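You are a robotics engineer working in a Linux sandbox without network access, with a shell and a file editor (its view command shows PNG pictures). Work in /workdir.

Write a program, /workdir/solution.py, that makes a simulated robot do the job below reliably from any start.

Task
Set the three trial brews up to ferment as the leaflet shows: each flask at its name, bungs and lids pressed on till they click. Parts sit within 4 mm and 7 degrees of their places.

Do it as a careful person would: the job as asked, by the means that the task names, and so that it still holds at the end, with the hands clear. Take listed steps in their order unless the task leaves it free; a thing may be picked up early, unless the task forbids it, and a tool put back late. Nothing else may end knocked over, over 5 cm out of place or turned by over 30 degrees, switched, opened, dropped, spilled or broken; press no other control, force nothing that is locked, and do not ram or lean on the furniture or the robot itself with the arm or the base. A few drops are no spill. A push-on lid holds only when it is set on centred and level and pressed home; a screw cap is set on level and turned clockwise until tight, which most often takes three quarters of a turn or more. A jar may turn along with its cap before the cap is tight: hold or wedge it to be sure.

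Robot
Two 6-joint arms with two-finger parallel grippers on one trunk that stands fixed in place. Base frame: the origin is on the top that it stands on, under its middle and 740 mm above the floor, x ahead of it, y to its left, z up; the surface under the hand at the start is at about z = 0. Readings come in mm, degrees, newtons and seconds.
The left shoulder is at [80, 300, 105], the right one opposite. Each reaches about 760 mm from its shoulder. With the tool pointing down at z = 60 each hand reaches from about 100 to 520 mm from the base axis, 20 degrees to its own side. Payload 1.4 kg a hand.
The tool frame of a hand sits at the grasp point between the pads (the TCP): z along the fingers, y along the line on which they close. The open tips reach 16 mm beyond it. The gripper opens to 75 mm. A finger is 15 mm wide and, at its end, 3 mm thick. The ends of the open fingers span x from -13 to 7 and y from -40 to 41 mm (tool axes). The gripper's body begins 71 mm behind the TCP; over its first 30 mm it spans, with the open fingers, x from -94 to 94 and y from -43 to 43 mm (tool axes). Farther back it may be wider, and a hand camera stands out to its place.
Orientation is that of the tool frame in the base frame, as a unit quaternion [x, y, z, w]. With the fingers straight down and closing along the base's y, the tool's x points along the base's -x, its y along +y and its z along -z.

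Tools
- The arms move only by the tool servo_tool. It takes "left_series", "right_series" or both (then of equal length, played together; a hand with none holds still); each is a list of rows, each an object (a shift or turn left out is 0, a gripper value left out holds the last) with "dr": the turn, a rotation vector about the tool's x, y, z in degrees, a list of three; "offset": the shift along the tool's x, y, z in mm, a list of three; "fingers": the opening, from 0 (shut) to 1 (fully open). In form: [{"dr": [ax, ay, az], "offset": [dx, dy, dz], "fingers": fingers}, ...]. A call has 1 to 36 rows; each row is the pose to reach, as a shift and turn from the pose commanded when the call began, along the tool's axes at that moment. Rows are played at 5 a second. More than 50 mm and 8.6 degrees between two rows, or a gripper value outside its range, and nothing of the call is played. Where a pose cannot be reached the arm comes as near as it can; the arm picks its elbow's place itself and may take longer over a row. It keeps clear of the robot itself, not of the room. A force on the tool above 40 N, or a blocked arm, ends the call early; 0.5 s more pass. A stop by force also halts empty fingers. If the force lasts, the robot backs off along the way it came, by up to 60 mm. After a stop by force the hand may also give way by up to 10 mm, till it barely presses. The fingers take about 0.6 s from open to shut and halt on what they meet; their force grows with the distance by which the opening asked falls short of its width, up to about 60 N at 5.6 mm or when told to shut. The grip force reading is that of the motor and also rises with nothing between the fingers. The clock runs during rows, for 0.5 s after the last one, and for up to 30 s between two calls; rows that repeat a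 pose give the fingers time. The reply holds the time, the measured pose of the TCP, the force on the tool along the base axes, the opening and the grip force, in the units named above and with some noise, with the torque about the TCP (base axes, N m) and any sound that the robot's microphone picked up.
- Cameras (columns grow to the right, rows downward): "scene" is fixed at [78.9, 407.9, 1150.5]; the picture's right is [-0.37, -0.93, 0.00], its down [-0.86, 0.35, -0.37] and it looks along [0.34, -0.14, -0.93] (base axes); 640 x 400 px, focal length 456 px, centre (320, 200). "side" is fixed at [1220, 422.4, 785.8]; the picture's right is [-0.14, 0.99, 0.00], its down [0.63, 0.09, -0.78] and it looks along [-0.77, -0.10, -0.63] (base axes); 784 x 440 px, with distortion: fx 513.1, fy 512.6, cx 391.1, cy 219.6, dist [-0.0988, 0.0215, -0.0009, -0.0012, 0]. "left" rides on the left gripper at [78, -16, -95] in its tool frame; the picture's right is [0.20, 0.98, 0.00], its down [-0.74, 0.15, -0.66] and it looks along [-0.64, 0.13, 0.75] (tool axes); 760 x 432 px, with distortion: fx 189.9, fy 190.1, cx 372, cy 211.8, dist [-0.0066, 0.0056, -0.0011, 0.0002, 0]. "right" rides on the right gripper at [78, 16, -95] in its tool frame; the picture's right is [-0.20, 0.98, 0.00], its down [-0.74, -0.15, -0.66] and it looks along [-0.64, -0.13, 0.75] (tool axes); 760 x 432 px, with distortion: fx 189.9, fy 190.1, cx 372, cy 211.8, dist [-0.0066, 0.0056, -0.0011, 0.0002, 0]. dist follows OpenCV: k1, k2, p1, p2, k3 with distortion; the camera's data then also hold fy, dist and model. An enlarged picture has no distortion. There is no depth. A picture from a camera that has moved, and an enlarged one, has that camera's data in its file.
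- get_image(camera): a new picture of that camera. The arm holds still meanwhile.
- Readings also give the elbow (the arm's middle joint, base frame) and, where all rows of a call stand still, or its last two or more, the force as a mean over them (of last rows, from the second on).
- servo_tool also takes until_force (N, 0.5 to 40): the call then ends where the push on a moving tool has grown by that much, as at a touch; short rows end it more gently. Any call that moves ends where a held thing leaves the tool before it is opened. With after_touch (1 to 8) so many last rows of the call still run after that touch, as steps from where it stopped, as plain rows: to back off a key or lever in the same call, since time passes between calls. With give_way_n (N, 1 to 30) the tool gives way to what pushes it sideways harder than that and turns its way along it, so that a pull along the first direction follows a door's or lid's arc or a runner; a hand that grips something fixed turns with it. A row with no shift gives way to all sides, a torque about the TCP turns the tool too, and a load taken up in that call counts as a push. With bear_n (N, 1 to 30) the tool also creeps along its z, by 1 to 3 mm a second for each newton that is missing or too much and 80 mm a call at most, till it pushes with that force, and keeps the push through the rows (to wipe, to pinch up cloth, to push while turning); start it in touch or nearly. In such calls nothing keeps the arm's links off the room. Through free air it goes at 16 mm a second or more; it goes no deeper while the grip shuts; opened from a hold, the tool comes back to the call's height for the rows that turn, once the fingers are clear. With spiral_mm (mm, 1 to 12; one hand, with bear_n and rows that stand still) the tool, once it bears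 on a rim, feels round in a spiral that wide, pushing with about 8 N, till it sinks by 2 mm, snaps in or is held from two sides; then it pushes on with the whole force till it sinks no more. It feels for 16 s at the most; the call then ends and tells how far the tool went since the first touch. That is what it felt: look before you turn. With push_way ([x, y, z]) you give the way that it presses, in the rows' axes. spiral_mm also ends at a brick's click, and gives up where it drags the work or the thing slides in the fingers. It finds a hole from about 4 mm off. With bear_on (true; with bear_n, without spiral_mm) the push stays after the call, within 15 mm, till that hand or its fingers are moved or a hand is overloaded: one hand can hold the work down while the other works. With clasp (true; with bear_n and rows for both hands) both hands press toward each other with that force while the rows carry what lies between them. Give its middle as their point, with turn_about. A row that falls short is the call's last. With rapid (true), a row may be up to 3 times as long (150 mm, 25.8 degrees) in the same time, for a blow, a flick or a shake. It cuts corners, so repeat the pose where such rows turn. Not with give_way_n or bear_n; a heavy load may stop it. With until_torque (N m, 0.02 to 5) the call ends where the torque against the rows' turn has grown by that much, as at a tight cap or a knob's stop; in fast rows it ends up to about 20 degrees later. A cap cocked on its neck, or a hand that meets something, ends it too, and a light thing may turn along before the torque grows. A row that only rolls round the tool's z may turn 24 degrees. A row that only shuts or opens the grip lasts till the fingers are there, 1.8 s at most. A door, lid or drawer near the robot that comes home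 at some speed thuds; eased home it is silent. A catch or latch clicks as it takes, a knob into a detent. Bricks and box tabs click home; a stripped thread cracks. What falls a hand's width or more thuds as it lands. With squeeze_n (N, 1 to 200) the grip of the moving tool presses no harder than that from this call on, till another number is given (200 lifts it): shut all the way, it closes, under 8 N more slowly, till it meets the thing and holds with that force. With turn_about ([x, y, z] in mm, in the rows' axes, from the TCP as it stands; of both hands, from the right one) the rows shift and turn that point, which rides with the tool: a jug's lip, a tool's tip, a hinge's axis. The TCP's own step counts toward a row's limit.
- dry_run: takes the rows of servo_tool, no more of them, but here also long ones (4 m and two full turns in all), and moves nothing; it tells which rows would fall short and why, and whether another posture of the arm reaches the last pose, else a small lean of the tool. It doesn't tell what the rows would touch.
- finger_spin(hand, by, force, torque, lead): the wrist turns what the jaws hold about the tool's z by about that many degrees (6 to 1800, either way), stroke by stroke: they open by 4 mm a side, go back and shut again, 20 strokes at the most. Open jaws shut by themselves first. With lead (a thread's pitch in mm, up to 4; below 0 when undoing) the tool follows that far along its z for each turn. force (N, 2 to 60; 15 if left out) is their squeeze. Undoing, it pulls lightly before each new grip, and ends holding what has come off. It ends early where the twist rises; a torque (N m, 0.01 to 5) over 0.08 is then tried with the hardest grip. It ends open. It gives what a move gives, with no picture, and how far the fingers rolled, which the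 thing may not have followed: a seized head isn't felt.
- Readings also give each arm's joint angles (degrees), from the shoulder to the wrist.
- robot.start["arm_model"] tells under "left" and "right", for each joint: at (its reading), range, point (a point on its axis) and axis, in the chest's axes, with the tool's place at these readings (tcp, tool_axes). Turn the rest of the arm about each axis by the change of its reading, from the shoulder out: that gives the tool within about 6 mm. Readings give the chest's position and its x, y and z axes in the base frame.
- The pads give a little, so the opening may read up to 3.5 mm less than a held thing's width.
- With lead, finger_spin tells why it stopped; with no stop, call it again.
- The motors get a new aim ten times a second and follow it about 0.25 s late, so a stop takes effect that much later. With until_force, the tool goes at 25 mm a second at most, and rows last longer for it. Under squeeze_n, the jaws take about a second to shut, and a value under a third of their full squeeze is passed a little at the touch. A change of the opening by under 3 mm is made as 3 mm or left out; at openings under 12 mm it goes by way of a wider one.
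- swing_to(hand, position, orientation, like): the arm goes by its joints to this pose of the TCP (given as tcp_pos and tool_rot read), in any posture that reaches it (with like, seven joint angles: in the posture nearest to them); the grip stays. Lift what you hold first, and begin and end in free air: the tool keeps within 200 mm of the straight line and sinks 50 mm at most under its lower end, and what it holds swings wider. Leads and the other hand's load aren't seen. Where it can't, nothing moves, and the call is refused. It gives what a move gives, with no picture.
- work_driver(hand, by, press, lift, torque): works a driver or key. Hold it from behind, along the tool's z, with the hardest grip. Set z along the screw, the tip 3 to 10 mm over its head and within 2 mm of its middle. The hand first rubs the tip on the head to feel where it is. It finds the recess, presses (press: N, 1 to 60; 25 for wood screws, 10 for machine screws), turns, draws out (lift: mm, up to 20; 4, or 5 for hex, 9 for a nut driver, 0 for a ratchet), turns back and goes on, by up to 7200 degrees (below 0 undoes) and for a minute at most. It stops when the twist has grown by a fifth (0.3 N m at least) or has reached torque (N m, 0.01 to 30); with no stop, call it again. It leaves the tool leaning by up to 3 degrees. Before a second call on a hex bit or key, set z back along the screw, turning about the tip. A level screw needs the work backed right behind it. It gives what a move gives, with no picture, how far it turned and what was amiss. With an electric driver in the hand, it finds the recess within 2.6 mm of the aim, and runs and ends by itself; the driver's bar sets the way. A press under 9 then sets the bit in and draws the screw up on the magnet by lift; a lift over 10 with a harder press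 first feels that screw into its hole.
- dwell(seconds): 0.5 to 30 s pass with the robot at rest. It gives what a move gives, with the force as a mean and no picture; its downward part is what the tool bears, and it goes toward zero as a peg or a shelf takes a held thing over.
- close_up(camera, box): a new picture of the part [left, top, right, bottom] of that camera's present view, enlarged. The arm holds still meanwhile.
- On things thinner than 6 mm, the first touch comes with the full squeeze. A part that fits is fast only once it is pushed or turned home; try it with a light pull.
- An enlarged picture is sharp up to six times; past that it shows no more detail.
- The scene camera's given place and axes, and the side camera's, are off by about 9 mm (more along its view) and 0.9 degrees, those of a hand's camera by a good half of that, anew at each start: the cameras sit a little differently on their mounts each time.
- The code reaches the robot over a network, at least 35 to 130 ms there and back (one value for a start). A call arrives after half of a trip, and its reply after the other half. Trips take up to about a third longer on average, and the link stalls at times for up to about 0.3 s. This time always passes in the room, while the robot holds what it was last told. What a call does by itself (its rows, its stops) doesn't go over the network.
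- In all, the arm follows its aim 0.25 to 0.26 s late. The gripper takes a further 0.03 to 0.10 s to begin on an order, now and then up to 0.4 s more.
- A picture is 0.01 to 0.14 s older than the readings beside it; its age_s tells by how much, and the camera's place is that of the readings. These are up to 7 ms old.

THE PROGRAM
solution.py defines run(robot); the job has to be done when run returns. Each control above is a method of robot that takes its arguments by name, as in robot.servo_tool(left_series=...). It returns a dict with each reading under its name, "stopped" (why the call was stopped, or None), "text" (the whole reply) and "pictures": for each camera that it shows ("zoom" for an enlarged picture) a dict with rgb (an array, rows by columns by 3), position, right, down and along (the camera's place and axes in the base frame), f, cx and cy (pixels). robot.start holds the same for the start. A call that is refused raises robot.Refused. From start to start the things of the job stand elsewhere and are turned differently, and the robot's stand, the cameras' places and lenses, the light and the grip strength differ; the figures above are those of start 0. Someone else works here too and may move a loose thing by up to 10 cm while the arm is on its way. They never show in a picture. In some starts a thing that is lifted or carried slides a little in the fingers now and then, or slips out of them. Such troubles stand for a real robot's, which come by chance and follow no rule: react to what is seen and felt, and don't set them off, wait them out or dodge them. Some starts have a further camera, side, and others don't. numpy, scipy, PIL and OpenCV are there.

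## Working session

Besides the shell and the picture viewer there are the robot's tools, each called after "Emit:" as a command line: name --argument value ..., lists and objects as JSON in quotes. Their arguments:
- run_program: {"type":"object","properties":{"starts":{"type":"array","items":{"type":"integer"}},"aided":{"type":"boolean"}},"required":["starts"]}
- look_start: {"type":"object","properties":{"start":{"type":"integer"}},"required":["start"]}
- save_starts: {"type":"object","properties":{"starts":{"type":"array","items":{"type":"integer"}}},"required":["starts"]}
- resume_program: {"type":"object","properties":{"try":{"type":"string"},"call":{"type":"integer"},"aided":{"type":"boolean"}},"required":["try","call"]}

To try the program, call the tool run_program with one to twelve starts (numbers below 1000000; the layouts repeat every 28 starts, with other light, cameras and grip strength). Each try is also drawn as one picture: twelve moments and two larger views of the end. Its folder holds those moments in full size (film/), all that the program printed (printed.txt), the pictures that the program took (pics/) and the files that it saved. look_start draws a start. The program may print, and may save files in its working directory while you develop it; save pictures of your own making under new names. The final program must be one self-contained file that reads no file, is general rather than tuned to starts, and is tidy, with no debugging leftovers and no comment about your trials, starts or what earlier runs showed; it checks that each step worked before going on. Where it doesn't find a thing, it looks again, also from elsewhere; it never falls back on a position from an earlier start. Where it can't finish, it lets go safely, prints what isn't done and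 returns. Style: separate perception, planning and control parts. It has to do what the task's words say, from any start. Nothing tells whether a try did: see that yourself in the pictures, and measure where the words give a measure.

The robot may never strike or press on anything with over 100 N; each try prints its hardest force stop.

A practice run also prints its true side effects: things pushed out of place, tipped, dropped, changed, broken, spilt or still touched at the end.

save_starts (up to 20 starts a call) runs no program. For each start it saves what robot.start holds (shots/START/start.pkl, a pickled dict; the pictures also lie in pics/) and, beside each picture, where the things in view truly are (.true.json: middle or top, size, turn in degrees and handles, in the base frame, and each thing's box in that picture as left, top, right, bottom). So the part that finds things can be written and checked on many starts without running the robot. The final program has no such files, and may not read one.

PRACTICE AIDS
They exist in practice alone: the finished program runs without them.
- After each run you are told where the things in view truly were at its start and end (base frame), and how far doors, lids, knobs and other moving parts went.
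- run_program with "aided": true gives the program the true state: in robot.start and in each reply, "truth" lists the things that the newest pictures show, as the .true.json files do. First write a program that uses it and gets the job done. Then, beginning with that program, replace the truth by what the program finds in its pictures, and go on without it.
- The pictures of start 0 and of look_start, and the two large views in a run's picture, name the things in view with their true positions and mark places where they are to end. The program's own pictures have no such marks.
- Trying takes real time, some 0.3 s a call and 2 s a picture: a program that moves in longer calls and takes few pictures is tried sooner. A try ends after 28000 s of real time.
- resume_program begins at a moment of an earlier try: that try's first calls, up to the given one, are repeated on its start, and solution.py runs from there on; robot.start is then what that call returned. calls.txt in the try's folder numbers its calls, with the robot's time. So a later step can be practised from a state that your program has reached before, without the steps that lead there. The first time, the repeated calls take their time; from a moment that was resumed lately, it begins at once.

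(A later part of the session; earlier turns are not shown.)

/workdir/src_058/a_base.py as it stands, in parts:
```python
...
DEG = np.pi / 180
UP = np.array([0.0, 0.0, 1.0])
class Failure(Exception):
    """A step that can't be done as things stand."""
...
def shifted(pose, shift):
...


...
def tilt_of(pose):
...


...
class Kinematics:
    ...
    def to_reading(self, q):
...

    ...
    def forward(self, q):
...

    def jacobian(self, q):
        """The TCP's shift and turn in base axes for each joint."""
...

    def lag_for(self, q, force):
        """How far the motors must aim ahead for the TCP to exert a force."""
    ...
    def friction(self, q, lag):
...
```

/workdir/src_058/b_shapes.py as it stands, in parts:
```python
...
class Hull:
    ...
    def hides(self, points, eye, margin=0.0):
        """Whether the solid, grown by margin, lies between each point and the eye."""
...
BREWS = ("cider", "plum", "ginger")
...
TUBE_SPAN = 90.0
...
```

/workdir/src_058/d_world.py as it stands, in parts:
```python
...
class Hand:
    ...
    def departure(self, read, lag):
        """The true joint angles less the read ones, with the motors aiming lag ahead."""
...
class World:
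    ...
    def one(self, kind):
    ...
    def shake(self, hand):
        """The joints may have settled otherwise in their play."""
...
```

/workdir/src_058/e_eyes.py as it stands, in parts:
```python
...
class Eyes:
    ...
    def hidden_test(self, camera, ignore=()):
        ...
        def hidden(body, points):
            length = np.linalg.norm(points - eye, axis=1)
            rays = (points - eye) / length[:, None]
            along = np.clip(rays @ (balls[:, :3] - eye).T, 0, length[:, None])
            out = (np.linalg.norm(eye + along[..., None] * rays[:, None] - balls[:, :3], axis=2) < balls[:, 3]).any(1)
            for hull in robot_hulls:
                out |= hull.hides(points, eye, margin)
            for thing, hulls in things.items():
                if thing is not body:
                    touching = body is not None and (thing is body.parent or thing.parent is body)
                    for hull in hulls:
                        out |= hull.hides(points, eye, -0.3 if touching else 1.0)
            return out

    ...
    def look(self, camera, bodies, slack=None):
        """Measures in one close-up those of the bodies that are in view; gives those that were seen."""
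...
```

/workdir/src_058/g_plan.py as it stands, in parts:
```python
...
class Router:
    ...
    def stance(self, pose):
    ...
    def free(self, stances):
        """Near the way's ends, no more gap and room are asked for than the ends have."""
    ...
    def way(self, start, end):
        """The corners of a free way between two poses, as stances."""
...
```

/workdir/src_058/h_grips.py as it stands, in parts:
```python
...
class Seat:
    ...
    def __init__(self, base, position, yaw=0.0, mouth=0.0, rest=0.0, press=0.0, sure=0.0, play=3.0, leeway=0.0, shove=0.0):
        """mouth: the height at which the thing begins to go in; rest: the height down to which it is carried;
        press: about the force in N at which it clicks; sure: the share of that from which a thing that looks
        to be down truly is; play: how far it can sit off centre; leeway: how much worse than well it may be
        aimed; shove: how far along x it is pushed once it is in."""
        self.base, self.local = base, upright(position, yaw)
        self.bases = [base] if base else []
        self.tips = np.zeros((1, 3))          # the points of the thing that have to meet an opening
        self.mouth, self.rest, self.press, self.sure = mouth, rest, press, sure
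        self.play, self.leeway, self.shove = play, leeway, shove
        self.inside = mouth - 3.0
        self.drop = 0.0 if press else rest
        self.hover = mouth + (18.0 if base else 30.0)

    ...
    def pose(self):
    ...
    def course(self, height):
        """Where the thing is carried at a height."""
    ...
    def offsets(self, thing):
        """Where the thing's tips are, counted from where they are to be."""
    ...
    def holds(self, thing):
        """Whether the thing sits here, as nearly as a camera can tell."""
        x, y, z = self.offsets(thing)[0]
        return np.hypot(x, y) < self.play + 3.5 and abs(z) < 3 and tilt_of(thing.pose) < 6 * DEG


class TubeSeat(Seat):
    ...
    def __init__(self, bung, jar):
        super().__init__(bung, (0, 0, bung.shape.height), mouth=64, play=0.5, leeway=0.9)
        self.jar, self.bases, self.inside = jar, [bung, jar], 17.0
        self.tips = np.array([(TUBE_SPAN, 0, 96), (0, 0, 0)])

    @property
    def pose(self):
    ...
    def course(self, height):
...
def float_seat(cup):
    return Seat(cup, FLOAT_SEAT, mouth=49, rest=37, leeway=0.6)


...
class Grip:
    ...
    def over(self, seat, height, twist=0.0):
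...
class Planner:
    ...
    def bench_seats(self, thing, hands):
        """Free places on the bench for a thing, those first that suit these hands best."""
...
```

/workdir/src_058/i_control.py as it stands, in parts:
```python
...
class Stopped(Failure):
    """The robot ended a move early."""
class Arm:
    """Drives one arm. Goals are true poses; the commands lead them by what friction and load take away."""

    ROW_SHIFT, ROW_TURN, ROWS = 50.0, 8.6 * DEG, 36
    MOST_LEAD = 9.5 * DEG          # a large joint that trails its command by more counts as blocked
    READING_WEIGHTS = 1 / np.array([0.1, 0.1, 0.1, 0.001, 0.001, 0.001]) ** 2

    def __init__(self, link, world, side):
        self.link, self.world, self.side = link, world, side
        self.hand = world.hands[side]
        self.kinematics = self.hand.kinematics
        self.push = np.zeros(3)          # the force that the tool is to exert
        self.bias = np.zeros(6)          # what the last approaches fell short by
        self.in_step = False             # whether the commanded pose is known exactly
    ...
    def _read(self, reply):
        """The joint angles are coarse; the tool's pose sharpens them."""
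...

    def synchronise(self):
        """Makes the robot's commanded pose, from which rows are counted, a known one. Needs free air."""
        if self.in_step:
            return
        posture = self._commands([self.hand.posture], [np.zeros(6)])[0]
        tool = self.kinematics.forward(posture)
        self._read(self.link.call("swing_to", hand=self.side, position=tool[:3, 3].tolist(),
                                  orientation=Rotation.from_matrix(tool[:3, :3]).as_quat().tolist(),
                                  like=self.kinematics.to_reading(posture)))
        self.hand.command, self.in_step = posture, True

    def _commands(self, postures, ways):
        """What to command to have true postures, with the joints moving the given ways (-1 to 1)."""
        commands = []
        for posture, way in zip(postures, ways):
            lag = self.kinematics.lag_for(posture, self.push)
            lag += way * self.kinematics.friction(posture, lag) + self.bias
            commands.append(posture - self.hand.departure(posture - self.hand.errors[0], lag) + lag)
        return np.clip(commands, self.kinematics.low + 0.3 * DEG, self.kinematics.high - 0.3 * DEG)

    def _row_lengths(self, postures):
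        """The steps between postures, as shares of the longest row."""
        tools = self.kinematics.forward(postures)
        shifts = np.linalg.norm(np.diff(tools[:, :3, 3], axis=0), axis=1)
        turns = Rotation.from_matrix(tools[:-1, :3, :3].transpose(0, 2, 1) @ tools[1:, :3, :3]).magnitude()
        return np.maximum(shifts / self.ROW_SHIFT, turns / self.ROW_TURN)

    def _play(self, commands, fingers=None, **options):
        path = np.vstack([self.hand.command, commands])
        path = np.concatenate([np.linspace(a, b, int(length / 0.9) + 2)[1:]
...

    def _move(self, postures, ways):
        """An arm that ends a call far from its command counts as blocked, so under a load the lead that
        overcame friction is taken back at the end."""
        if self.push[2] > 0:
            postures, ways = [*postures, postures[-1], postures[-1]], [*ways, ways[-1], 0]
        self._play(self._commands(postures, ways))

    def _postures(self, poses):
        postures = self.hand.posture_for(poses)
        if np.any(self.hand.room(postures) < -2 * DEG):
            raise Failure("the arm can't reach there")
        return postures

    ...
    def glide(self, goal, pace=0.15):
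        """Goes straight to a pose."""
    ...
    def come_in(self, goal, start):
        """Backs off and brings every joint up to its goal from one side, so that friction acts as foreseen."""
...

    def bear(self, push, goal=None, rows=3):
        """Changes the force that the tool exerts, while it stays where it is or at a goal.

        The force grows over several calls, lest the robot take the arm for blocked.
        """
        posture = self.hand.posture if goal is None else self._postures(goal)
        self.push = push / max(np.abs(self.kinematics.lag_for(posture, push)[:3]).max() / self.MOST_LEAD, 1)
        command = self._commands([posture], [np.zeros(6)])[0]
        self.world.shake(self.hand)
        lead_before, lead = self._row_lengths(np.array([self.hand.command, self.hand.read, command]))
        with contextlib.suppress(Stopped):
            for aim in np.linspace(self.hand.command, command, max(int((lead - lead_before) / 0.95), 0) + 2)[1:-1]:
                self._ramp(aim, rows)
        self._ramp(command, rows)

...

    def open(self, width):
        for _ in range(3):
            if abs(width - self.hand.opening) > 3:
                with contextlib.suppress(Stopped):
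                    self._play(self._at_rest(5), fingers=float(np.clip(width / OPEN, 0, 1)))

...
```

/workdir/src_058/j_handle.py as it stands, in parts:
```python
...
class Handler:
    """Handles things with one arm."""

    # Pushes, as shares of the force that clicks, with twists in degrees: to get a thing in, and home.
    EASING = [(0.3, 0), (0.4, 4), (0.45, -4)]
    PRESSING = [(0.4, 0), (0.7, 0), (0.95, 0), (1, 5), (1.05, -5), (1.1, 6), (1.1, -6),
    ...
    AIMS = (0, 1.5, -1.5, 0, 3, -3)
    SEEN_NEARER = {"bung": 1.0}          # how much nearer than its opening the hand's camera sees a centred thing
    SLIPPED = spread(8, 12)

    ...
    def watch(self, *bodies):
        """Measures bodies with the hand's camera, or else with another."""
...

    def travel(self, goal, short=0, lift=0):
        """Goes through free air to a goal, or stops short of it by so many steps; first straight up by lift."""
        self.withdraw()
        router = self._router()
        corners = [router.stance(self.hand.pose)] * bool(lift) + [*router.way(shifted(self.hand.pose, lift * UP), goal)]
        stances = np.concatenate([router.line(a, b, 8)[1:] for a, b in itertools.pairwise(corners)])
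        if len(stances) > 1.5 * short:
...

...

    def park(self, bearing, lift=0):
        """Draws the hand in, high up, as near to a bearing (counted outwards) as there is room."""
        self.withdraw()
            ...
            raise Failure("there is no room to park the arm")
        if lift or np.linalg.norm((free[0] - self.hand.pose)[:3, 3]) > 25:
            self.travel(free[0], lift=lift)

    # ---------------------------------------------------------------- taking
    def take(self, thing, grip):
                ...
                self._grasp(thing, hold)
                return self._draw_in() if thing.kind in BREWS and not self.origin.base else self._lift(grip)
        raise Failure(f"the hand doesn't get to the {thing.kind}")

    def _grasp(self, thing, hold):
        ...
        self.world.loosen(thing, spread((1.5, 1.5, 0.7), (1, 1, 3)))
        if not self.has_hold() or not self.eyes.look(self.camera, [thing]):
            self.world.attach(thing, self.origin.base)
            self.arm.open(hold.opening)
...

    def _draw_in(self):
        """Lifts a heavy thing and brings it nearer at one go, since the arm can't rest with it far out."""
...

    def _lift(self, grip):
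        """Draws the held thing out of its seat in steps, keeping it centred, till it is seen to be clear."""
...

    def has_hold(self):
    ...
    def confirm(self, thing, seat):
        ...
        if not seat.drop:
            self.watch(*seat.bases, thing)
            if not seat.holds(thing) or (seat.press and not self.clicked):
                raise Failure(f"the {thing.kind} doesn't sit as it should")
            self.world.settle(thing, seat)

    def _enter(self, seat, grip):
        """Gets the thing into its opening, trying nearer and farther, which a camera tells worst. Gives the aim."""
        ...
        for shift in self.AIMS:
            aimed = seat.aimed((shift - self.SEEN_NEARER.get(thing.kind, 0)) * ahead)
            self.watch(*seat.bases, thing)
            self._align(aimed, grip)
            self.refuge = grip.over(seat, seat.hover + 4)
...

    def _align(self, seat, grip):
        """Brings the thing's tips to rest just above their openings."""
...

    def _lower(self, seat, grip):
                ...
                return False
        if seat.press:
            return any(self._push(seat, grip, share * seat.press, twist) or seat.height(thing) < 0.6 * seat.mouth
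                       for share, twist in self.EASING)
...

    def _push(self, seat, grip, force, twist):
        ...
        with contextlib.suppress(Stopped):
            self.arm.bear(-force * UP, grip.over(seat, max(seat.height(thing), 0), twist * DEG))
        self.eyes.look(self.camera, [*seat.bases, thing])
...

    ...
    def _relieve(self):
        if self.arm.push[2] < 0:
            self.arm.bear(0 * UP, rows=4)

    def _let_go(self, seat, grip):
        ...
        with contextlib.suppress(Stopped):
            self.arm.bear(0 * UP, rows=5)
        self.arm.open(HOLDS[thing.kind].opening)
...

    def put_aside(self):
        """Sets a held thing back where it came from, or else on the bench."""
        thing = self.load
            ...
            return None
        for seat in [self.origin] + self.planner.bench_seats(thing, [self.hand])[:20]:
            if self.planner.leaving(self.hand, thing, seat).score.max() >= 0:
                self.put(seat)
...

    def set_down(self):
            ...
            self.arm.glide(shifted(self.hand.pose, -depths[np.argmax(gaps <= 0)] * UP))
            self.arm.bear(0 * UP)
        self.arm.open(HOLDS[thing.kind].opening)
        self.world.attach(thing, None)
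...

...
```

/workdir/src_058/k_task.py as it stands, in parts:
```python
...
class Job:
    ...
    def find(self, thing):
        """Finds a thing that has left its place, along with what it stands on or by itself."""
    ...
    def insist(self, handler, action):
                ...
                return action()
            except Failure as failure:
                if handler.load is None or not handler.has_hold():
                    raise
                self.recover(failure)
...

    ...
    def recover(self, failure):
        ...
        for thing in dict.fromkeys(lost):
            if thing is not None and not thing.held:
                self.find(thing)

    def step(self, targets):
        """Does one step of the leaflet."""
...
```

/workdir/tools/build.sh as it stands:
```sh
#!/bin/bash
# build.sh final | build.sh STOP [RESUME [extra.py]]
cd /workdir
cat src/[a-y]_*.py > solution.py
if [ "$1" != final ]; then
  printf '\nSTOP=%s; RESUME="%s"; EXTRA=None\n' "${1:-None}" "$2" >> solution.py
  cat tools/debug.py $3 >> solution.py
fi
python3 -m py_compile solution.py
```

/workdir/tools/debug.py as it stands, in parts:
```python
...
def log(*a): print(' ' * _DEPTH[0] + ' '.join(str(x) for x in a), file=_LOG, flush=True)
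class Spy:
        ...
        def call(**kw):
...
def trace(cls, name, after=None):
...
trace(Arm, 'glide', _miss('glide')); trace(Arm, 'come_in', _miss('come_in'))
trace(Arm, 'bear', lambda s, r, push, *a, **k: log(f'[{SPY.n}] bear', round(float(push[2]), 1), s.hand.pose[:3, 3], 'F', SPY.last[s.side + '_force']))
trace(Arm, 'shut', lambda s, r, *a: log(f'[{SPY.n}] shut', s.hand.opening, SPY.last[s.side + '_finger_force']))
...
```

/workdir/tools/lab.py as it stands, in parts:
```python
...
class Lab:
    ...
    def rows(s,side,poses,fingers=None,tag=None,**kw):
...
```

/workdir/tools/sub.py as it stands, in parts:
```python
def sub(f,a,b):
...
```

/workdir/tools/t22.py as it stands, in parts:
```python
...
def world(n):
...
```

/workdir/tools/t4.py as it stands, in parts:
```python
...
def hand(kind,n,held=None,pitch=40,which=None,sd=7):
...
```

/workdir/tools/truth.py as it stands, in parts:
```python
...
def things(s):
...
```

```bash
cd /workdir && cat > /tmp/ed.py <<'E'
exec(open('tools/sub.py').read())
f='src/i_control.py'
sub(f,'''    MOST_LEAD = 9.5 * DEG          # a large joint that trails its command by more counts as blocked
''','''    MOST_LEAD = 11 * DEG          # a large joint that trails its command by more counts as blocked
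''')
s=open(f).read()
a=s.index('    def synchronise(self):'); b=s.index('    def _row_lengths(')
s=s[:a]+'''    def synchronise(self):
        """Makes the robot's commanded pose, from which rows are counted, a known one. Needs free air."""
        if not self.in_step:
            self._swing(self._command(self.hand.posture))

    def _swing(self, command):
        tool = self.kinematics.forward(command)
        reply = self.link.call("swing_to", hand=self.side, position=tool[:3, 3].tolist(),
                               orientation=Rotation.from_matrix(tool[:3, :3]).as_quat().tolist(),
                               like=self.kinematics.to_reading(command))
        self._read(reply)
        self.hand.command, self.in_step = command, not reply["stopped"]
        if reply["stopped"]:
            self.hand.command = self.hand.read
            raise Stopped(reply["stopped"])

    def _command(self, posture, way=0.0, push=None):
        """What to command to have a true posture, with the joints moving the given way (-1 to 1)."""
        lag = self.kinematics.lag_for(posture, self.push if push is None else push)
        lag += way * self.kinematics.friction(posture, lag) + self.bias
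        command = posture - self.hand.departure(posture - self.hand.errors[0], lag) + lag
        return np.clip(command, self.kinematics.low + 0.3 * DEG, self.kinematics.high - 0.3 * DEG)

    def _bearable(self, posture):
        """The most force, up or down, with which rows may end: far from its command, the arm counts as blocked."""
        give = np.linalg.norm(self.kinematics.jacobian(posture)[:3] @ self.kinematics.lag_for(posture, UP))
        return 22 / max(give - 4, 1.4)

'''+s[b:]
a=s.index('    def _move(self'); b=s.index('    def _postures(')
s=s[:a]+'''    def _move(self, postures, ways):
        """Goes through true postures: by rows, or in short swings where the load is too much for rows."""
        commands = [self._command(posture, way) for posture, way in zip(postures, ways)]
        if self.push[2] > min(map(self._bearable, postures)):
            for command in commands[::-2][::-1]:
                self._swing(command)
        else:
            self._play(commands)

'''+s[b:]
a=s.index('    def bear(self'); b=s.index('    def open(')
s=s[:a]+'''    def bear(self, force, posture=None, rows=3):
        """Changes the force with which the tool bears down, while it stays where it is or goes to a posture.

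        The force grows over several calls, lest the robot take the arm for blocked.
        """
        self.push = -force * UP
        command = self._command(self.hand.posture if posture is None else posture)
        self.world.shake(self.hand)
        lead_before, lead = self._row_lengths(np.array([self.hand.command, self.hand.read, command]))
        with contextlib.suppress(Stopped):
            for aim in np.linspace(self.hand.command, command, max(int((lead - lead_before) / 0.95), 0) + 2)[1:-1]:
                self._ramp([aim], rows)
        self._ramp([command], rows)

    def press(self, force, goal):
        """Goes to a goal while bearing down. A hard push is eased again before the call ends."""
        posture = self._postures(goal)
        force = min(force, self.MOST_LEAD / np.abs(self.kinematics.lag_for(posture, UP)[:3]).max())
        steady = self._bearable(posture)
        if force <= steady:
            return self.bear(force, posture)
        if -self.push[2] < steady - 2:
            self.bear(steady, posture)
        self.push = -steady * UP
        hard, eased = self._command(posture, push=-force * UP), self._command(posture)
        self.world.shake(self.hand)
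        self._ramp([self.hand.command + hard - eased, hard, hard, eased], 3)

    def _ramp(self, commands, rows):
        ramps = [np.linspace(a, b, rows + 1)[1:] for a, b in itertools.pairwise([self.hand.command, *commands])]
        self._play(np.vstack([*ramps, commands[-1]]))

    def _at_rest(self, rows):
        """Rows that keep the arm where it is, even when the gripper shakes its friction loose."""
        self.bias = np.zeros(6)
        return [self._command(self.hand.posture)] * rows

'''+s[b:]
open(f,'w').write(s)
sub(f,'''        if self.push[2] > 0:
            count = min(count, max(self.ROWS - 6, int(along[-1] / 0.8)))
''','')
f='src/j_handle.py'
sub(f,'''    SEEN_NEARER = {"bung": 1.0}          # how much nearer than its opening the hand's camera sees a centred thing
''','''    # How much farther than its opening the hand's camera sees a thing that is truly centred.
    SEEN_FARTHER = {"bung": -1.0, "lid": 1.2, "tube": 1.6}
''')
sub(f,'(shift - self.SEEN_NEARER.get(thing.kind, 0))','(shift + self.SEEN_FARTHER.get(thing.kind, 0))')
sub(f,'''    def travel(self, goal, short=0, lift=0):
        """Goes through free air to a goal, or stops short of it by so many steps; first straight up by lift."""
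''','''    def travel(self, goal, short=0):
        """Goes through free air to a goal, or stops short of it by so many steps."""
''')
sub(f,'''        corners = [router.stance(self.hand.pose)] * bool(lift) + [*router.way(shifted(self.hand.pose, lift * UP), goal)]
''','''        corners = router.way(self.hand.pose, goal)
''')
sub(f,'def park(self, bearing, lift=0):','def park(self, bearing):')
sub(f,'''        if lift or np.linalg.norm((free[0] - self.hand.pose)[:3, 3]) > 25:
            self.travel(free[0], lift=lift)
''','''        if np.linalg.norm((free[0] - self.hand.pose)[:3, 3]) > 25:
            self.travel(free[0])
''')
sub(f,'return self._draw_in() if thing.kind in BREWS and not self.origin.base else self._lift(grip)','return self._lift(grip)')
s=open(f).read()
a=s.index('    def _draw_in('); b=s.index('    def _lift(')
s=s[:a]+s[b:]
open(f,'w').write(s)
sub(f,'''        if not self.has_hold() or not self.eyes.look(self.camera, [thing]):
''','''        if not self.has_hold() or not any(self.eyes.look(camera, [thing]) for camera in (self.camera, *self.eyes.fixed)):
''')
sub(f,'''            self.watch(*seat.bases, thing)
            if not seat.holds(thing) or (seat.press and not self.clicked):
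''','''            self.watch(*seat.bases, thing)
            for camera in self.eyes.fixed:
                if not seat.holds(thing):
                    self.eyes.look(camera, [*seat.bases, thing])
            if not seat.holds(thing) or (seat.press and not self.clicked):
''')
s=open(f).read()
a=s.index('    def _align('); b=s.index('        if seat.press:\n            return any')
s=s[:a]+'''    def _align(self, seat, grip, mouth, margin):
        """Brings those of the thing's tips that aren't in yet to rest just above their openings."""
        thing = self.load
        for allowed in (0.7, 0.7, 0.8, 0.9, 1.1, 1.3, 1.6, 2.0):
            height = mouth + margin
            self.arm.come_in(grip.over(seat, height), grip.over(seat, height + 10))
            self.watch(*seat.bases, thing)
            margin = min(6 + abs(seat.height(thing) - height), 14)
            misses = (seat.offsets(thing) - seat.course(height))[seat.mouths <= mouth, :2]
            if margin < 8.5 and np.linalg.norm(misses, axis=1).max() < allowed + seat.leeway:
                return
        raise Failure(f"the {thing.kind} doesn't come to rest over its place")

    def _descend(self, seat, grip, bottom):
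        """Goes down in steps; tells whether the thing kept up."""
        thing = self.load
        top = seat.height(thing)
        for height in np.linspace(top, bottom, int(abs(top - bottom) / 12) + 2)[1:]:
            self.arm.glide(grip.over(seat, height), 0.08)
            self.eyes.look(self.camera, [*seat.bases, thing])
            if seat.height(thing) > max(height + 5, seat.mouths.min() - 3):
                return False
        return True

    def _lower(self, seat, grip):
        """Tells whether the thing went in."""
        thing = self.load
        for mouth in seat.mouths[seat.mouths < seat.mouth]:
            if not self._descend(seat, grip, mouth + 16):
                return False
            self._align(seat, grip, mouth, 7.0)
        if not self._descend(seat, grip, seat.rest):
            return False
'''+s[b:]
open(f,'w').write(s)
sub(f,'self._align(aimed, grip)','self._align(aimed, grip, seat.mouth, 14.0)')
sub(f,'self.arm.bear(-force * UP, grip.over(seat, max(seat.height(thing), 0), twist * DEG))','self.arm.press(force, grip.over(seat, max(seat.height(thing), 0), twist * DEG))')
sub(f,'self.arm.bear(0 * UP, rows=4)','self.arm.bear(0, rows=4)')
sub(f,'self.arm.bear(0 * UP, rows=5)','self.arm.bear(0, rows=5)')
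sub(f,'self.arm.bear(0 * UP)\n','self.arm.bear(0)\n')
sub(f,'''        """Sets a held thing back where it came from, or else on the bench."""''','''        """Sets a held thing back into what it came from, or else on the bench."""''')
sub(f,'''        for seat in [self.origin] + self.planner.bench_seats(thing, [self.hand])[:20]:
''','''        seats = [*self.planner.bench_seats(thing, [self.hand])[:20], self.origin]
        for seat in sorted(seats, key=lambda seat: seat.base is None):
''')
f='src/h_grips.py'
sub(f,'''        self.tips = np.zeros((1, 3))          # the points of the thing that have to meet an opening
''','''        # The points of the thing that have to meet an opening, and the heights at which they do.
        self.tips, self.mouths = np.zeros((1, 3)), np.array([mouth])
''')
sub(f,'''        self.inside = mouth - 3.0
''','')
sub(f,'''        self.jar, self.bases, self.inside = jar, [bung, jar], 17.0
        self.tips = np.array([(TUBE_SPAN, 0, 96), (0, 0, 0)])
''','''        self.jar, self.bases = jar, [bung, jar]
        self.tips, self.mouths = np.array([(TUBE_SPAN, 0, 96), (0, 0, 0)]), np.array([20, 64])
''')
sub(f,'return np.hypot(x, y) < self.play + 3.5 and abs(z) < 3 and tilt_of(thing.pose) < 6 * DEG','return np.hypot(x, y) < self.play + 6 and abs(z) < (5 if self.press else 3.5) and tilt_of(thing.pose) < 7 * DEG')
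sub(f,'mouth=49, rest=37','mouth=49, rest=41')
f='src/e_eyes.py'
sub(f,'''            for thing, hulls in things.items():
                if thing is not body:
                    touching = body is not None and (thing is body.parent or thing.parent is body)
                    for hull in hulls:
                        out |= hull.hides(points, eye, -0.3 if touching else 1.0)
''','''            floor = points[:, 2].min(initial=eye[2]) + 2.5
            for thing, hulls in things.items():
                touching = body is not None and (thing is body.parent or thing.parent is body)
                for hull in hulls:
                    if thing is not body and hull.corners[:, 2].max() > floor:
                        out |= hull.hides(points, eye, -0.3 if touching else 1.0)
''')
f='src/k_task.py'
sub(f,'''            except Failure as failure:
                trouble = failure
''','''            except (Failure, np.linalg.LinAlgError) as failure:
                trouble = failure
''')
sub(f,'''            if thing is not None and not thing.held:
                self.find(thing)
''','''            if thing is not None and not thing.held:
                self.find(thing)
        self.placed = {target: thing for target, thing in self.placed.items() if thing.parent}
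''')
sub('tools/debug.py','''trace(Arm, 'bear', lambda s, r, push, *a, **k: log(f'[{SPY.n}] bear', round(float(push[2]), 1), s.hand.pose[:3, 3], 'F', SPY.last[s.side + '_force']))''',
'''for _n in ('bear', 'press'): trace(Arm, _n, lambda s, r, push, *a, _n=_n, **k: log(f'[{SPY.n}]', _n, round(float(push), 1), s.hand.pose[:3, 3], 'F', SPY.last[s.side + '_force']))''')
E
python3 /tmp/ed.py && grep -n "inside\|_commands\|\.bear(" src/*.py | grep -v "marks\|Marks"; tools/build.sh None; sed -n 1,400p src/b_shapes.py | sed -n 150,395p
```

```text
src/c_edges.py:96:        inside = ((lines[:, gap:-gap] > gap) & (lines[:, gap:-gap] < picture.size - 1 - gap)).all(-1)
src/c_edges.py:97:        self.strength = peak * inside * contrast * suits * stands_out
src/f_find.py:15:    def __init__(self, material, inside, beside, brightness=(0, 9), oblong=False, bench=0.8):
src/f_find.py:17:        self.material, self.inside, self.beside = MATERIAL_INDEX[material], np.vstack(inside), np.vstack(beside)
src/f_find.py:19:        self.radius = np.hypot(*self.inside[:, :2].T).max()
src/f_find.py:96:        scores = inside[:, 0] / (0.3 + 0.7 * inside[:, 2]) * beside[:, 1] / (0.2 + 0.8 * beside[:, 2])
src/i_control.py:171:            return self.bear(force, posture)
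src/i_control.py:173:            self.bear(steady, posture)
src/j_handle.py:299:            self.arm.bear(0, rows=4)
src/j_handle.py:304:            self.arm.bear(0, rows=5)
src/j_handle.py:333:            self.arm.bear(0)
    def _sides(self, i, along, eye):
        share = np.tile((np.arange(self.side_counts[i]) + 0.5) / self.side_counts[i], 2)
        spots = self.profile[i] + share[:, None] * (self.profile[i + 1] - self.profile[i])
        cosine = (spots[:, 0] + along[0] / along[1] * (eye[2] - spots[:, 1])) / max(np.hypot(*eye[:2]), 1e-6)
        hand = np.repeat([-1, 1], self.side_counts[i])
        angles = np.arctan2(eye[1], eye[0]) + hand * np.arccos(np.clip(cosine, -1, 1))
        inward = self._spun(np.array([-along[1], along[0]]), angles)
        return Outline(self._spun(spots, angles), self._spun(along, angles), inward,
                       self.materials[i], ANY, np.abs(cosine) < 0.9)

    def _hides(self, points, eye):
        outer = self.profile[:np.argmax(self.profile[:, 1]) + 1]
        rays = points[:, None] + np.geomspace(1, 160, 36)[:, None] * unit(eye - points)[:, None]
        radius = np.interp(rays[..., 2], outer[:, 1] + 1e-6 * np.arange(len(outer)), outer[:, 0], 0, 0)
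        return (np.hypot(rays[..., 0], rays[..., 1]) < radius - 0.4).any(1)


class Block:
    """A box that stands on the table; its top may be narrower in y than its foot."""

    def __init__(self, size, material, top_width=None):
        length, width, height = size
        corners = np.array([(x * length / 2, y * wide / 2, z) for x in (-1, 1) for y in (-1, 1)
                            for z, wide in ((0, width), (height, top_width or width))])
        self.hull = Hull(corners)
        self.material = MATERIAL_INDEX[material]
        on_face = np.abs(corners @ self.hull.planes[:, :3].T + self.hull.planes[:, 3]) < 0.05
        self.edges = [(corners[i], corners[j], self.hull.planes[on_face[i] & on_face[j], :3])
                      for i, j in itertools.combinations(range(8), 2) if (on_face[i] & on_face[j]).sum() == 2]

    def outline(self, eye):
        parts = []
        for start, end, normals in self.edges:
            count = int(np.clip(np.linalg.norm(end - start) / 10, 3, 24))
            points, tangent = start + np.linspace(0.05, 0.95, count)[:, None] * (end - start), unit(end - start)
            facing = unit(eye - points) @ normals.T
            inward = np.cross(normals, tangent)
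            inward *= -np.sign((inward * normals[::-1]).sum(1))[:, None]
            seen = (facing.max(1) > 0.15) & (facing.min(1) < 0)
            parts.append(Outline(points, tangent, inward[facing.argmax(1)], self.material, ANY, seen))
        return Outline.join(parts)


class Patch:
    """A coloured rectangle on a level, dark face."""

    def __init__(self, centre, half, material):
        self.centre, self.half = np.array(centre, float), np.array([*half, 0.0])
        self.material = MATERIAL_INDEX[material]

    def outline(self, eye):
        axes, parts = np.eye(3), []
        for (k, count, reach), s in itertools.product(((0, 8, 0.9), (1, 3, 0.5)), (-1, 1)):
            run = np.linspace(-reach, reach, count)[:, None] * axes[k]
            points = self.centre + (s * axes[1 - k] + run) * self.half
            parts.append(Outline(points, axes[k], -s * axes[1 - k], self.material, MATERIAL_INDEX["dark"],
                                 unit(eye - points)[:, 2] > 0.2))
        return Outline.join(parts)


class Pipe:
    """A pipe bent into an upside-down U in the x-z plane, with its long leg on the z axis."""

    def __init__(self, radius, span, top, bend, short_end):
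        self.sizes = np.array([radius, span, top, bend, short_end], float)

    def centre_line(self):
        _, span, top, bend, short_end = self.sizes
        arc = np.linspace(0, np.pi / 2, 6)
        line = [(0, z) for z in np.linspace(3, top - bend - 4, 30)]
        line += [(bend - bend * np.cos(a), top - bend + bend * np.sin(a)) for a in arc]
        line += [(x, top) for x in np.linspace(bend + 4, span - bend - 4, 14)]
        line += [(span - bend + bend * np.sin(a), top - bend + bend * np.cos(a)) for a in arc]
        line += [(span, z) for z in np.linspace(top - bend - 3, short_end + 2, 7)]
        return np.insert(np.array(line), 1, 0, axis=1)

    def outline(self, eye):
        line = self.centre_line()
        tangents = unit(np.gradient(line, axis=0))
        across = np.cross(tangents, unit(eye - line))
        seen = np.linalg.norm(across, axis=1) > 0.35
        return Outline.join([Outline(line + s * self.sizes[0] * unit(across), tangents, -s * unit(across),
                                     MATERIAL_INDEX["white"], ANY, seen) for s in (-1, 1)])


class Stroke:
    """A line that is an edge from wherever it is seen."""

    def __init__(self, corners, inward, material):
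        self.corners, self.inward, self.material = np.array(corners, float), inward, MATERIAL_INDEX[material]

    def outline(self, eye):
        return Outline.join([Outline(a + np.linspace(0.12, 0.88, 9)[:, None] * (b - a), unit(b - a), self.inward,
                                     self.material, ANY, True) for a, b in itertools.pairwise(self.corners)])


class Shape:
    """What a kind of thing looks like (pieces) and the room that it takes (hulls)."""

    def __init__(self, pieces, hulls):
        self.pieces, self.hulls = pieces, hulls
        self.corners = np.concatenate([hull.corners for hull in hulls])
        self.middle = (self.corners.min(0) + self.corners.max(0)) / 2
        self.height = self.corners[:, 2].max()
        self.skin = np.concatenate([hull.skin(20) for hull in hulls])
        self.size = np.ptp(self.corners, axis=0).max()

    def outline(self, eye):
        return Outline.join([piece.outline(eye) for piece in self.pieces])


class Squashed:
    """A shape that is pressed to a share of its size along an axis."""

    def __init__(self, shape, axis, share):
        self.shape, self.matrix = shape, np.eye(3) - (1 - share) * np.outer(axis, axis)

    def outline(self, eye):
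        plain = self.shape.outline(np.linalg.solve(self.matrix, eye))
        return Outline(plain.points @ self.matrix, plain.tangents @ self.matrix, plain.inward @ self.matrix,
                       plain.inner, plain.outer, plain.seen)


BREWS = ("cider", "plum", "ginger")
VESSELS = BREWS + ("water",)
WELLS = {"cider": (-145, 6, 8), "plum": (-40, 6, 8), "ginger": (65, 6, 8), "water": (155, 6, 8)}
STAND_TOP = 24.0
CUP_SEATS = ((-75, 0, 10), (-5, 0, 10))
FLOAT_SEAT = (0, 0, 35)
TUBE_SEAT = (70, 0, 5)
TUBE_SPAN = 90.0


def flask_shape(liquid):
    return Shape([Lathe([(0, 0, liquid, ""), (33, 0, liquid, ""), (34.5, 3, liquid, ""), (34.5, 16, liquid, "|"),
                         (34.5, 32, liquid, ""), (36.25, 39.5, "paper", "o|"), (36.25, 75.9, liquid, "o"),
                         (34.5, 84, liquid, "|"), (34.5, 105.5, "any", "o"), (34.5, 110, "any", "|"),
                         (18, 127, "any", "o|"), (18, 151, "any", ""), (19.2, 151, "any", "|"),
                         (19.2, 155, "any", "o"), (14.4, 155, "any", "o"), (14.4, 130, "any", "")])],
                 [round_hull([(36, 0), (36, 109), (18, 127)]), round_hull([(18, 127), (19, 155)])])


def stand_shape():
    pieces = [Block((400, 110, STAND_TOP), "dark")]
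    for name, (x, _, _) in WELLS.items():
        pieces += [Patch((x, -43.6, STAND_TOP), (35.1, 8.2), name), Patch((x, 50, STAND_TOP), (34.2, 3.6), name)]
    return Shape(pieces, [box_hull((-200, -55, 0), (200, 55, STAND_TOP))])


def leaflet_shape():
    card = Block((420, 193, 265), "paper", top_width=6)
    return Shape([card], [card.hull])


SHAPES = {
    "stand": stand_shape(),
    **{name: flask_shape(name) for name in BREWS},
    "water": Shape([Lathe([(0, 0, "any", ""), (25.1, 0, "any", ""), (25.1, 8, "any", "|"), (25.1, 92, "any", ""),
                           (25.1, 104, "blue", ""), (26, 104, "blue", "o|"), (26, 115, "blue", "o"),
                           (10.4, 115, "blue", "o"), (8, 112.6, "blue", "")])],
                   [round_hull([(26, 0), (26, 115)])]),
    "bung": Shape([Lathe([(0, 0, "red", ""), (11.8, 0, "red", "o|"), (13.8, 7.5, "red", "|"), (13.8, 16, "red", ""),
                          (19, 16, "red", "o|"), (19, 28, "red", "o"), (6.6, 28, "red", "o"), (5.2, 26.6, "red", "")],
                         step=2.5)],
                  [round_hull([(12, 0), (14, 16)]), round_hull([(19, 16), (19, 28)])]),
    "float": Shape([Lathe([(0, 0, "yellow", ""), (10.5, 0, "yellow", "o|"), (10.5, 29, "yellow", "o"),
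                           (0, 30.2, "yellow", "")], step=2.0)],
                   [round_hull([(10.5, 0), (10.5, 30)])]),
    "lid": Shape([Lathe([(0, 0, "green", ""), (21.3, 0, "green", "o|"), (21.3, 11.5, "green", "o"),
                         (0, 11.5, "green", "")], step=2.5)],
                 [round_hull([(21.3, 0), (21.3, 11.5)])]),
    "cup": Shape([Lathe([(0, 0, "white", ""), (3.2, 0, "white", "o|"), (4.8, 3.5, "white", "|"), (4.8, 22, "white", ""),
                         (11, 22, "any", "|"), (17, 28, "white", "o|"), (17, 84, "white", "o"),
                         (14, 84, "white", "o"), (14, 30, "white", "")])],
                 [round_hull([(4.8, 0), (4.8, 22)]), round_hull([(11, 22), (17, 28), (17, 84)])]),
    "holder": Shape([Block((200, 70, 32), "wood"),
                     Lathe([(0, 32, "wood", ""), (11, 32, "wood", "|"), (11, 70, "wood", "o"), (6, 70, "wood", "")],
                           TUBE_SEAT[:2])],
                    [box_hull((-100, -35, 0), (100, 35, 32)), round_hull([(11, 32), (11, 70)], TUBE_SEAT[:2])]),
    "tube": Shape([Pipe(4.8, TUBE_SPAN, 161, 16.5, 122),
                   Lathe([(0, 96, "white", ""), (3.2, 96, "white", "o|"), (4.8, 100, "white", "|"),
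                          (4.8, 116, "white", ""), (8, 116, "white", "o|"), (8, 120, "white", "o"),
                          (4.8, 120, "white", "")], (TUBE_SPAN, 0))],
                  [round_hull([(5, 0), (5, 160)]), box_hull((-5, -5, 154), (TUBE_SPAN + 5, 5, 166)),
                   round_hull([(5, 96), (8, 118), (5, 160)], (TUBE_SPAN, 0))]),
    "leaflet": leaflet_shape(),
}


# ======================================================================================
# MODEL: the room that the robot takes
# ======================================================================================

def open_fingers_shape():
    """The open fingers' edges as the hand's own camera sees them."""
    outer = np.array([(7, 39.3, 15.4), (7.3, 43.9, -12.5), (8.8, 53, -36)])
    inner = np.array([(6.7, 37.2, 16), (-4.8, 37.3, 16.2), (-17.2, 37.4, 3.4), (-32.4, 38.2, -13.2)])
    strokes = [Stroke(line * (1, s, 1), (0, s * way, 0), "dark") for line, way in ((outer, -1), (inner, 1))
               for s in (-1, 1)]
    return Shape(strokes, [box_hull((-32, -53, -36), (10, 53, 16))])


OPEN = 75.0
# A finger in tool axes as (x, thickness, z): its tip, and the rest up to the gripper's body.
FINGER_PARTS = (((7, 2.5, 16), (-6, 2.5, 16), (7, 6.5, -12), (-32, 4, -12)),
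                ((7, 6.5, -12), (-32, 4, -12), (7, 28, -68), (-50, 28, -68), (-100, 20, -68), (-100, 14, -62)))
FINGER_HULLS = [(s, Hull([(x, s * y, z) for x, thick, z in part for y in (0, thick)]))
                for s in (-1, 1) for part in FINGER_PARTS]
GRIPPER_BODY = box_hull((-100, -56, -105), (6, 56, -68))
LINK_BALLS = ([(1, (0, 0, z), 44) for z in range(44, 221, 44)] + [(1, (0, 0, 264), 56)]
              + [(2, (x, 0, min(x, 60)), 42) for x in range(35, 246, 35)]
              + [(3, (x, 0, z), 44) for x, z in ((0, -10), (0, -45), (0, -74), (35, -45), (60, -70))]
              + [(5, (0, 0, z), 42) for z in (-25, -50)])
MAST = [round_hull([(50, 0), (50, 25), (40, 90)]),
        Hull([(x + dx, y, z) for x, z in ((3, 80), (-170, 600)) for dx in (-22, 22) for y in (-22, 22)])]


def finger_hulls(opening):
    return [hull.moved(frame((0, s * opening / 2, 0))) for s, hull in FINGER_HULLS]


def camera_balls(kinematics):
    """The hand camera and its stick in tool axes, as x, y, z and radius."""
    y = -18 * kinematics.sign
    return np.array([(86, y, -105, 18)] + [(x, y * (x + 44) / 130, -118 + 0.15 * x, 9) for x in (10, 25, 40, 55, 70)])


def link_balls(kinematics, q):
    """The arm's links as x, y, z and radius, for any batch of postures."""
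    origins, rotations, _ = kinematics.links(q)
    links, centres, radii = (np.array(column) for column in zip(*LINK_BALLS))
    centres = origins[..., links, :] + np.einsum("...nij,nj->...ni", rotations[..., links, :, :], centres)
    return np.concatenate([centres, np.broadcast_to(radii[:, None], centres.shape[:-1] + (1,))], -1)


def foot_hulls(kinematics):
    """The plate and the column that an arm stands on."""
    x, y, _ = kinematics.base
    return [box_hull((x - 38, y - 100, 0), (x + 38, y + 100, 8)), round_hull([(52, 0), (60, 140)], (x, y))]


def keep_out(kinematics):
    """The room round an arm's foot that the robot won't let a hand's camera or the middle of a finger into."""
    x, y, _ = kinematics.base
    return [box_hull((x - 48, y - 114, 0), (x + 48, y + 114, 54)), round_hull([(69, 0), (69, 114)], (x, y))]
```

```bash
cd /workdir && tools/build.sh 2 /workdir/runs/058_start41/ck_87.pkl && grep -n checkpoint runs/058_start41/log.txt | head -4; grep -n checkpoint runs/058_start28/log.txt
```

```text
55:== checkpoint 50 placed 0 real 111 wait 103
98:== checkpoint 87 placed 1 real 202 wait 189
55:== checkpoint 50 placed 0 real 148 wait 141
104:== checkpoint 93 placed 1 real 269 wait 257
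149:== checkpoint 133 placed 2 real 377 wait 359
204:== checkpoint 182 placed 3 real 562 wait 540
258:== checkpoint 230 placed 4 real 700 wait 674
345:== checkpoint 310 placed 5 real 923 wait 888
464:== checkpoint 422 placed 6 real 1228 wait 1183
```

Emit:
resume_program --try "runs/058_start41" --call 87 --aided true

```text
start 41: the program ran to its end; ended at 156 s after 78 calls; force stops 0; side effects: none; picture: runs/066_start41/film.png
truly, at the start (base frame, mm): flask stand middle [430.0, 235.0, 12.0], turned -129.0 degrees; cider flask middle [606.0, 445.0, 78.0], turned -112.0 degrees; plum wine flask middle [742.0, 345.0, 78.0], turned -118.0 degrees; ginger beer flask middle [707.0, 526.0, 78.0], turned -114.0 degrees; catch jar middle [615.0, 213.0, 58.0], turned -152.0 degrees; airlock cup middle [458.0, -28.0, 52.0], turned -141.0 degrees; airlock float middle [123.0, 164.0, 15.0], turned -164.0 degrees; airlock cup middle [404.0, -72.0, 52.0], turned -141.0 degrees; airlock float middle [238.0, 60.0, 15.0], turned -101.0 degrees; blow-off tube middle [375.0, -156.0, 88.0], turned 129.0 degrees; bored bung middle [359.0, 5.0, 14.0], turned -132.0 degrees; bored bung middle [221.0, -55.0, 14.0], turned -145.0 degrees; bored bung middle [233.0, -142.0, 14.0], turned -136.0 degrees; airlock lid middle [181.0, 42.0, 6.0], turned -135.0 degrees; airlock lid middle [135.0, -161.0, 6.0], turned -166.0 degrees; airlock holder middle [400.0, -75.0, 35.0], turned -141.0 degrees
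truly, at the end (base frame, mm): flask stand middle [430.0, 235.0, 12.0], turned -129.0 degrees; cider flask middle [606.0, 445.0, 78.0], turned -112.0 degrees; plum wine flask middle [742.0, 345.0, 78.0], turned -118.0 degrees; ginger beer flask middle [394.0, 183.0, 86.0], turned -123.0 degrees; catch jar middle [336.0, 111.0, 66.0], turned 177.0 degrees; airlock cup middle [458.0, -28.0, 52.0], turned -141.0 degrees; airlock float middle [123.0, 164.0, 15.0], turned -164.0 degrees; airlock cup middle [404.0, -72.0, 52.0], turned -141.0 degrees; airlock float middle [238.0, 60.0, 15.0], turned -101.0 degrees; blow-off tube middle [375.0, -156.0, 88.0], turned 129.0 degrees; bored bung middle [359.0, 5.0, 14.0], turned -132.0 degrees; bored bung middle [221.0, -55.0, 14.0], turned -145.0 degrees; bored bung middle [233.0, -142.0, 14.0], turned -136.0 degrees; airlock lid middle [181.0, 42.0, 6.0], turned -135.0 degrees; airlock lid middle [135.0, -161.0, 6.0], turned -166.0 degrees; airlock holder middle [400.0, -75.0, 35.0], turned -141.0 degrees
CI -129,-1,-8 PL -242,167,-8 GI -2,-1,0 WA 1,-1,0 TUBE 230,197,-54/t1
own gi -0.6,-0.1 wa 0.8,-0.2
placed 2 calls 165 sim 155 real 80 wait 75 []
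```

```bash
cd /workdir && cut -c1-130 runs/066_start41/log.txt | grep -v "round" | head -70; tools/build.sh 7 /workdir/runs/058_start28/ck_422.pkl
```

```text
[87 t0] place ginger:gi plum:pl cider:ci
 chose ('ginger', 'ginger') 0.79 [702.2 521.4]
 [87 t0] park R 1.22
 [87 t0] take L ginger h-13/p75
  [94] left ginger 53/55 at [705.1 519.9   0.1] tilt 0.0
  [95] glide miss [-0.6  1.1 -1.4] z 145.9
  [96] come_in miss [ 0.5  1.4 -3.3] z 139.8
  [97] left ginger 55/57 at [705.3 520.2   0.1] tilt 0.0
  [98] come_in miss [-1.   0.3  0.4] z 143.5
  [99] left ginger 59/58 at [705.1 520.9   0.1] tilt 0.0
  [100] shut 37.1 52.1
  [101] left ginger 52/55 at [137.7  -0.8  39.3] tilt 0.2 w 37.1
  [106] glide miss [-1.8 -1.3 -1.9] z 171.3
  [107] left ginger 57/55 at [137.6  -0.6  39.5] tilt 0.4 w 36.8
 [107 t111] put L on stand
  leaving 0.68 h-21/p75
  [130] scene stand 84/84 off [-2.9  1.1 31.7] tilt [ 1.2 -0.4] w 36.8
  [131] side stand 72/72, ginger 59/33 off [-3.4  1.9 31.8] tilt [ 1.6 -0.7] w 36.8
  [132] left ginger 52/54 off [-3.3  1.9 31.8] tilt [ 1.5 -0.7] w 36.8
  [133] scene stand 84/84 at [425.1 231.6   0.2] tilt 0.0
  [137] come_in miss [-0.2  1.9 -2.2] z 179.1
  [138] left stand 66/69, ginger 53/54 off [-0.1  1.6 27.6] tilt [ 0.2 -0.2] w 36.8
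  [142] come_in miss [ 0.6  0.4 -0.5] z 175.3
  [143] left stand 65/65, ginger 52/54 off [ 0.4  1.2 22.5] tilt [ 0.3 -0.2] w 36.8
  [147] come_in miss [-0.4 -0.6 -0.5] z 174.8
  [148] left stand 66/70, ginger 54/55 off [ 0.3 -0.9 22.3] tilt [0. 0.] w 36.8
  [148 t140] _lower L on stand h-21/p75
   [152] glide miss [-0.2  1.  -0.3] z 162.4
   [153] left stand 62/65, ginger 53/56 off [0.1 0.7 9.8] tilt [ 0. -0.] w 36.8
   [157] glide miss [-0.7 -0.6  1.2] z 152.8
   [158] left stand 67/68, ginger 52/56 off [1.3 0.9 0. ] tilt [-0.1  0.2] w 36.8
   [159] bear 2.0 [388.4 176.6 153.5] F [-3.0, -0.4, 2.9]
   [159] press 2.0 [388.4 176.6 153.5] F [-3.0, -0.4, 2.9]
   [160] left stand 66/64, ginger 53/53 off [1.7 0.  0.6] tilt [-0.4  0.5] w 36.8
  [160 t149] _let_go L on stand h-21/p75
   [161] bear 0.0 [390.2 180.5 153. ] F [-0.6, -1.1, 0.8]
  true [('flask', [394, 183, 86], -123, 0)]
 [162 t152] confirm L ginger on stand
  [163] glide miss [ 0.7 -3.8  3.4] z 168.7
  [164] left stand 73/73, ginger 57/58 at [64.4  5.7  7.7] tilt 0.4
== checkpoint 164 placed 2 real 80 wait 75
```

Emit:
resume_program --try "runs/058_start28" --call 422 --aided true

```text
start 28: the program ran to its end; ended at 579 s after 57 calls; force stops 0; side effects: none; picture: runs/067_start28/film.png
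truly, at the start (base frame, mm): flask stand middle [441.0, 209.0, 12.0], turned -139.0 degrees; cider flask middle [576.0, 471.0, 78.0], turned -145.0 degrees; plum wine flask middle [725.0, 341.0, 78.0], turned -140.0 degrees; ginger beer flask middle [659.0, 579.0, 78.0], turned -106.0 degrees; catch jar middle [628.0, 212.0, 58.0], turned -134.0 degrees; airlock cup middle [347.0, -98.0, 52.0], turned -99.0 degrees; airlock float middle [253.0, 36.0, 15.0], turned -136.0 degrees; airlock cup middle [335.0, -167.0, 52.0], turned -99.0 degrees; airlock float middle [94.0, 69.0, 15.0], turned -147.0 degrees; blow-off tube middle [371.0, -247.0, 88.0], turned 173.0 degrees; bored bung middle [391.0, -5.0, 14.0], turned -153.0 degrees; bored bung middle [277.0, -21.0, 14.0], turned -101.0 degrees; bored bung middle [168.0, -124.0, 14.0], turned -133.0 degrees; airlock lid middle [141.0, -39.0, 6.0], turned -133.0 degrees; airlock lid middle [128.0, -183.0, 6.0], turned -140.0 degrees; airlock holder middle [335.0, -172.0, 35.0], turned -99.0 degrees
truly, at the end (base frame, mm): flask stand middle [441.0, 209.0, 12.0], turned -139.0 degrees; cider flask middle [554.0, 298.0, 86.0], turned -151.0 degrees; plum wine flask middle [474.0, 231.0, 86.0], turned -164.0 degrees; ginger beer flask middle [393.0, 162.0, 86.0], turned -149.0 degrees; catch jar middle [325.0, 103.0, 66.0], turned -170.0 degrees; airlock cup middle [347.0, -98.0, 52.0], turned -99.0 degrees; airlock float middle [253.0, 36.0, 15.0], turned -136.0 degrees; airlock cup middle [335.0, -167.0, 52.0], turned -99.0 degrees; airlock float middle [94.0, 69.0, 15.0], turned -147.0 degrees; blow-off tube middle [371.0, -247.0, 88.0], turned 173.0 degrees; bored bung middle [554.0, 298.0, 161.0], turned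 -151.0 degrees; bored bung middle [393.0, 162.0, 162.0], turned -59.0 degrees; bored bung middle [474.0, 231.0, 162.0], turned -74.0 degrees; airlock lid middle [141.0, -39.0, 6.0], turned -133.0 degrees; airlock lid middle [128.0, -183.0, 6.0], turned -140.0 degrees; airlock holder middle [335.0, -172.0, 35.0], turned -99.0 degrees
CI 1,1,0 b1,1,0 PL 1,-1,0 b1,-1,1/t1 GI 2,-2,0 b2,-2,1 WA 2,-2,0 TUBE 243,292,-54/t1
own ci -0.9,-0.9 pl 1.5,-1.1 gi 1.3,0.2 wa 2.2,-1.4
placed 7 calls 479 sim 578 real 602 wait 109 []
```

```bash
cd /workdir && cut -c1-130 runs/067_start28/log.txt | grep -v "round\| miss " | tail -42; tools/build.sh None
```

```text
  [435] left bung 85/84 at [385.9  -8.3   0.1] tilt 0.1
  [436] shut 28.0 35.5
  [437] left bung 82/82 at [16.4  0.7 30.4] tilt 0.3 w 28.0
  [439] left bung 81/81 at [16.4  0.7 30.5] tilt 0.6 w 28.0
 [439 t524] put L on cider
  leaving 1.0 h0/p35
  [445] scene cider 50/57 off [ 0.   0.2 37.1] tilt [ 0.1 -0.2] w 28.0
  [446] left cider 70/70, bung 83/84 off [ 0.2  0.3 37. ] tilt [ 0.  -0.2] w 28.0
  [448] left cider 68/68, bung 84/84 off [-2.7 -0.1 25.7] tilt [ 0.7 -0.1] w 35.3
  [450] left cider 67/68, bung 84/84 off [-2.3 -0.2 26.7] tilt [ 0.3 -0. ] w 35.7
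  [452] left cider 67/67, bung 83/83 off [-1.4  0.1 21.1] tilt [0.5 0. ] w 35.3
  [452 t540] _lower L on cider h0/p35
   [454] left cider 65/65, bung 82/82 off [-0.6  0.3 13.5] tilt [ 0.1 -0.1] w 35.3
   [456] bear 8.4 [545.5 298.6 191.7] F [-1.3, 0.1, 3.5]
   [456] press 8.4 [545.5 298.6 191.7] F [-1.3, 0.1, 3.5]
   [457] left cider 66/66, bung 78/78 off [-1.4  1.2 10.9] tilt [ 0.4 -0.1] w 35.3
   [458] bear 11.2 [545.7 297.8 190.7] F [1.4, 0.1, 10.8]
   [458] press 11.2 [545.7 297.8 190.7] F [1.4, 0.1, 10.8]
   [459] left cider 65/65, bung 78/79 off [-0.9  1.8 10.1] tilt [ 0.4 -0. ] w 35.3
   !! 460 ['heard: snap']
   [460] bear 12.6 [545.3 296.9 181.2] F [0.1, 0.0, 6.8]
   [460] press 12.6 [545.3 296.9 181.2] F [0.1, 0.0, 6.8]
   [461] left cider 62/62, bung 91/92 off [-1.5  0.7  1.1] tilt [ 1.3 -0.8] w 35.3
  [461 t549] _fasten L on cider 
  [461 t549] _wring L on cider  0
   [462] bear 0.0 [546.  296.4 182.8] F [2.0, 0.6, 2.4]
   [464] left cider 59/59, bung 91/91 off [0.1 0.1 0.9] tilt [ 0.3 -0.1] w 35.3
   [466] bear 14.3 [546.  295.5 179.8] F [-4.4, -0.8, 10.8]
   [467] press 25.2 [546.1 298.9 180.1] F [-0.4, -0.1, 12.6]
   [468] left cider 61/60, bung 90/90 off [-0.2  0.3  0.3] tilt [-0.1  0.1] w 35.3
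   [469] press 25.2 [546.2 296.8 180.3] F [-0.1, 0.6, 13.5]
   [470] left cider 65/64, bung 85/85 off [-0.5  0.2 -0.4] tilt [-0.1  0.2] w 34.3
   [471] press 25.2 [545.  295.8 179.7] F [-3.7, 0.9, 9.7]
   [472] left cider 62/61, bung 87/86 off [-0.9  0.1 -0. ] tilt [0.  0.1] w 34.3
   [473] press 25.2 [545.4 294.1 180.3] F [-3.2, 0.1, 10.9]
   [474] left cider 60/59, bung 85/84 off [-1.  -0.   0.1] tilt [0.3 0.1] w 34.3
  [474 t572] _let_go L on cider h8/p35
   [475] bear 0.0 [546.  294.7 181.9] F [1.7, 0.2, 1.8]
  true [('flask', [554, 298, 86], -151, 0), (' bung', [554, 298, 161], -151, 0)]
 [476 t575] confirm L bung on cider
  [478] left cider 59/60, bung 92/92 at [  0.3   0.3 139.4] tilt 0.2
== checkpoint 478 placed 7 real 601 wait 108
```

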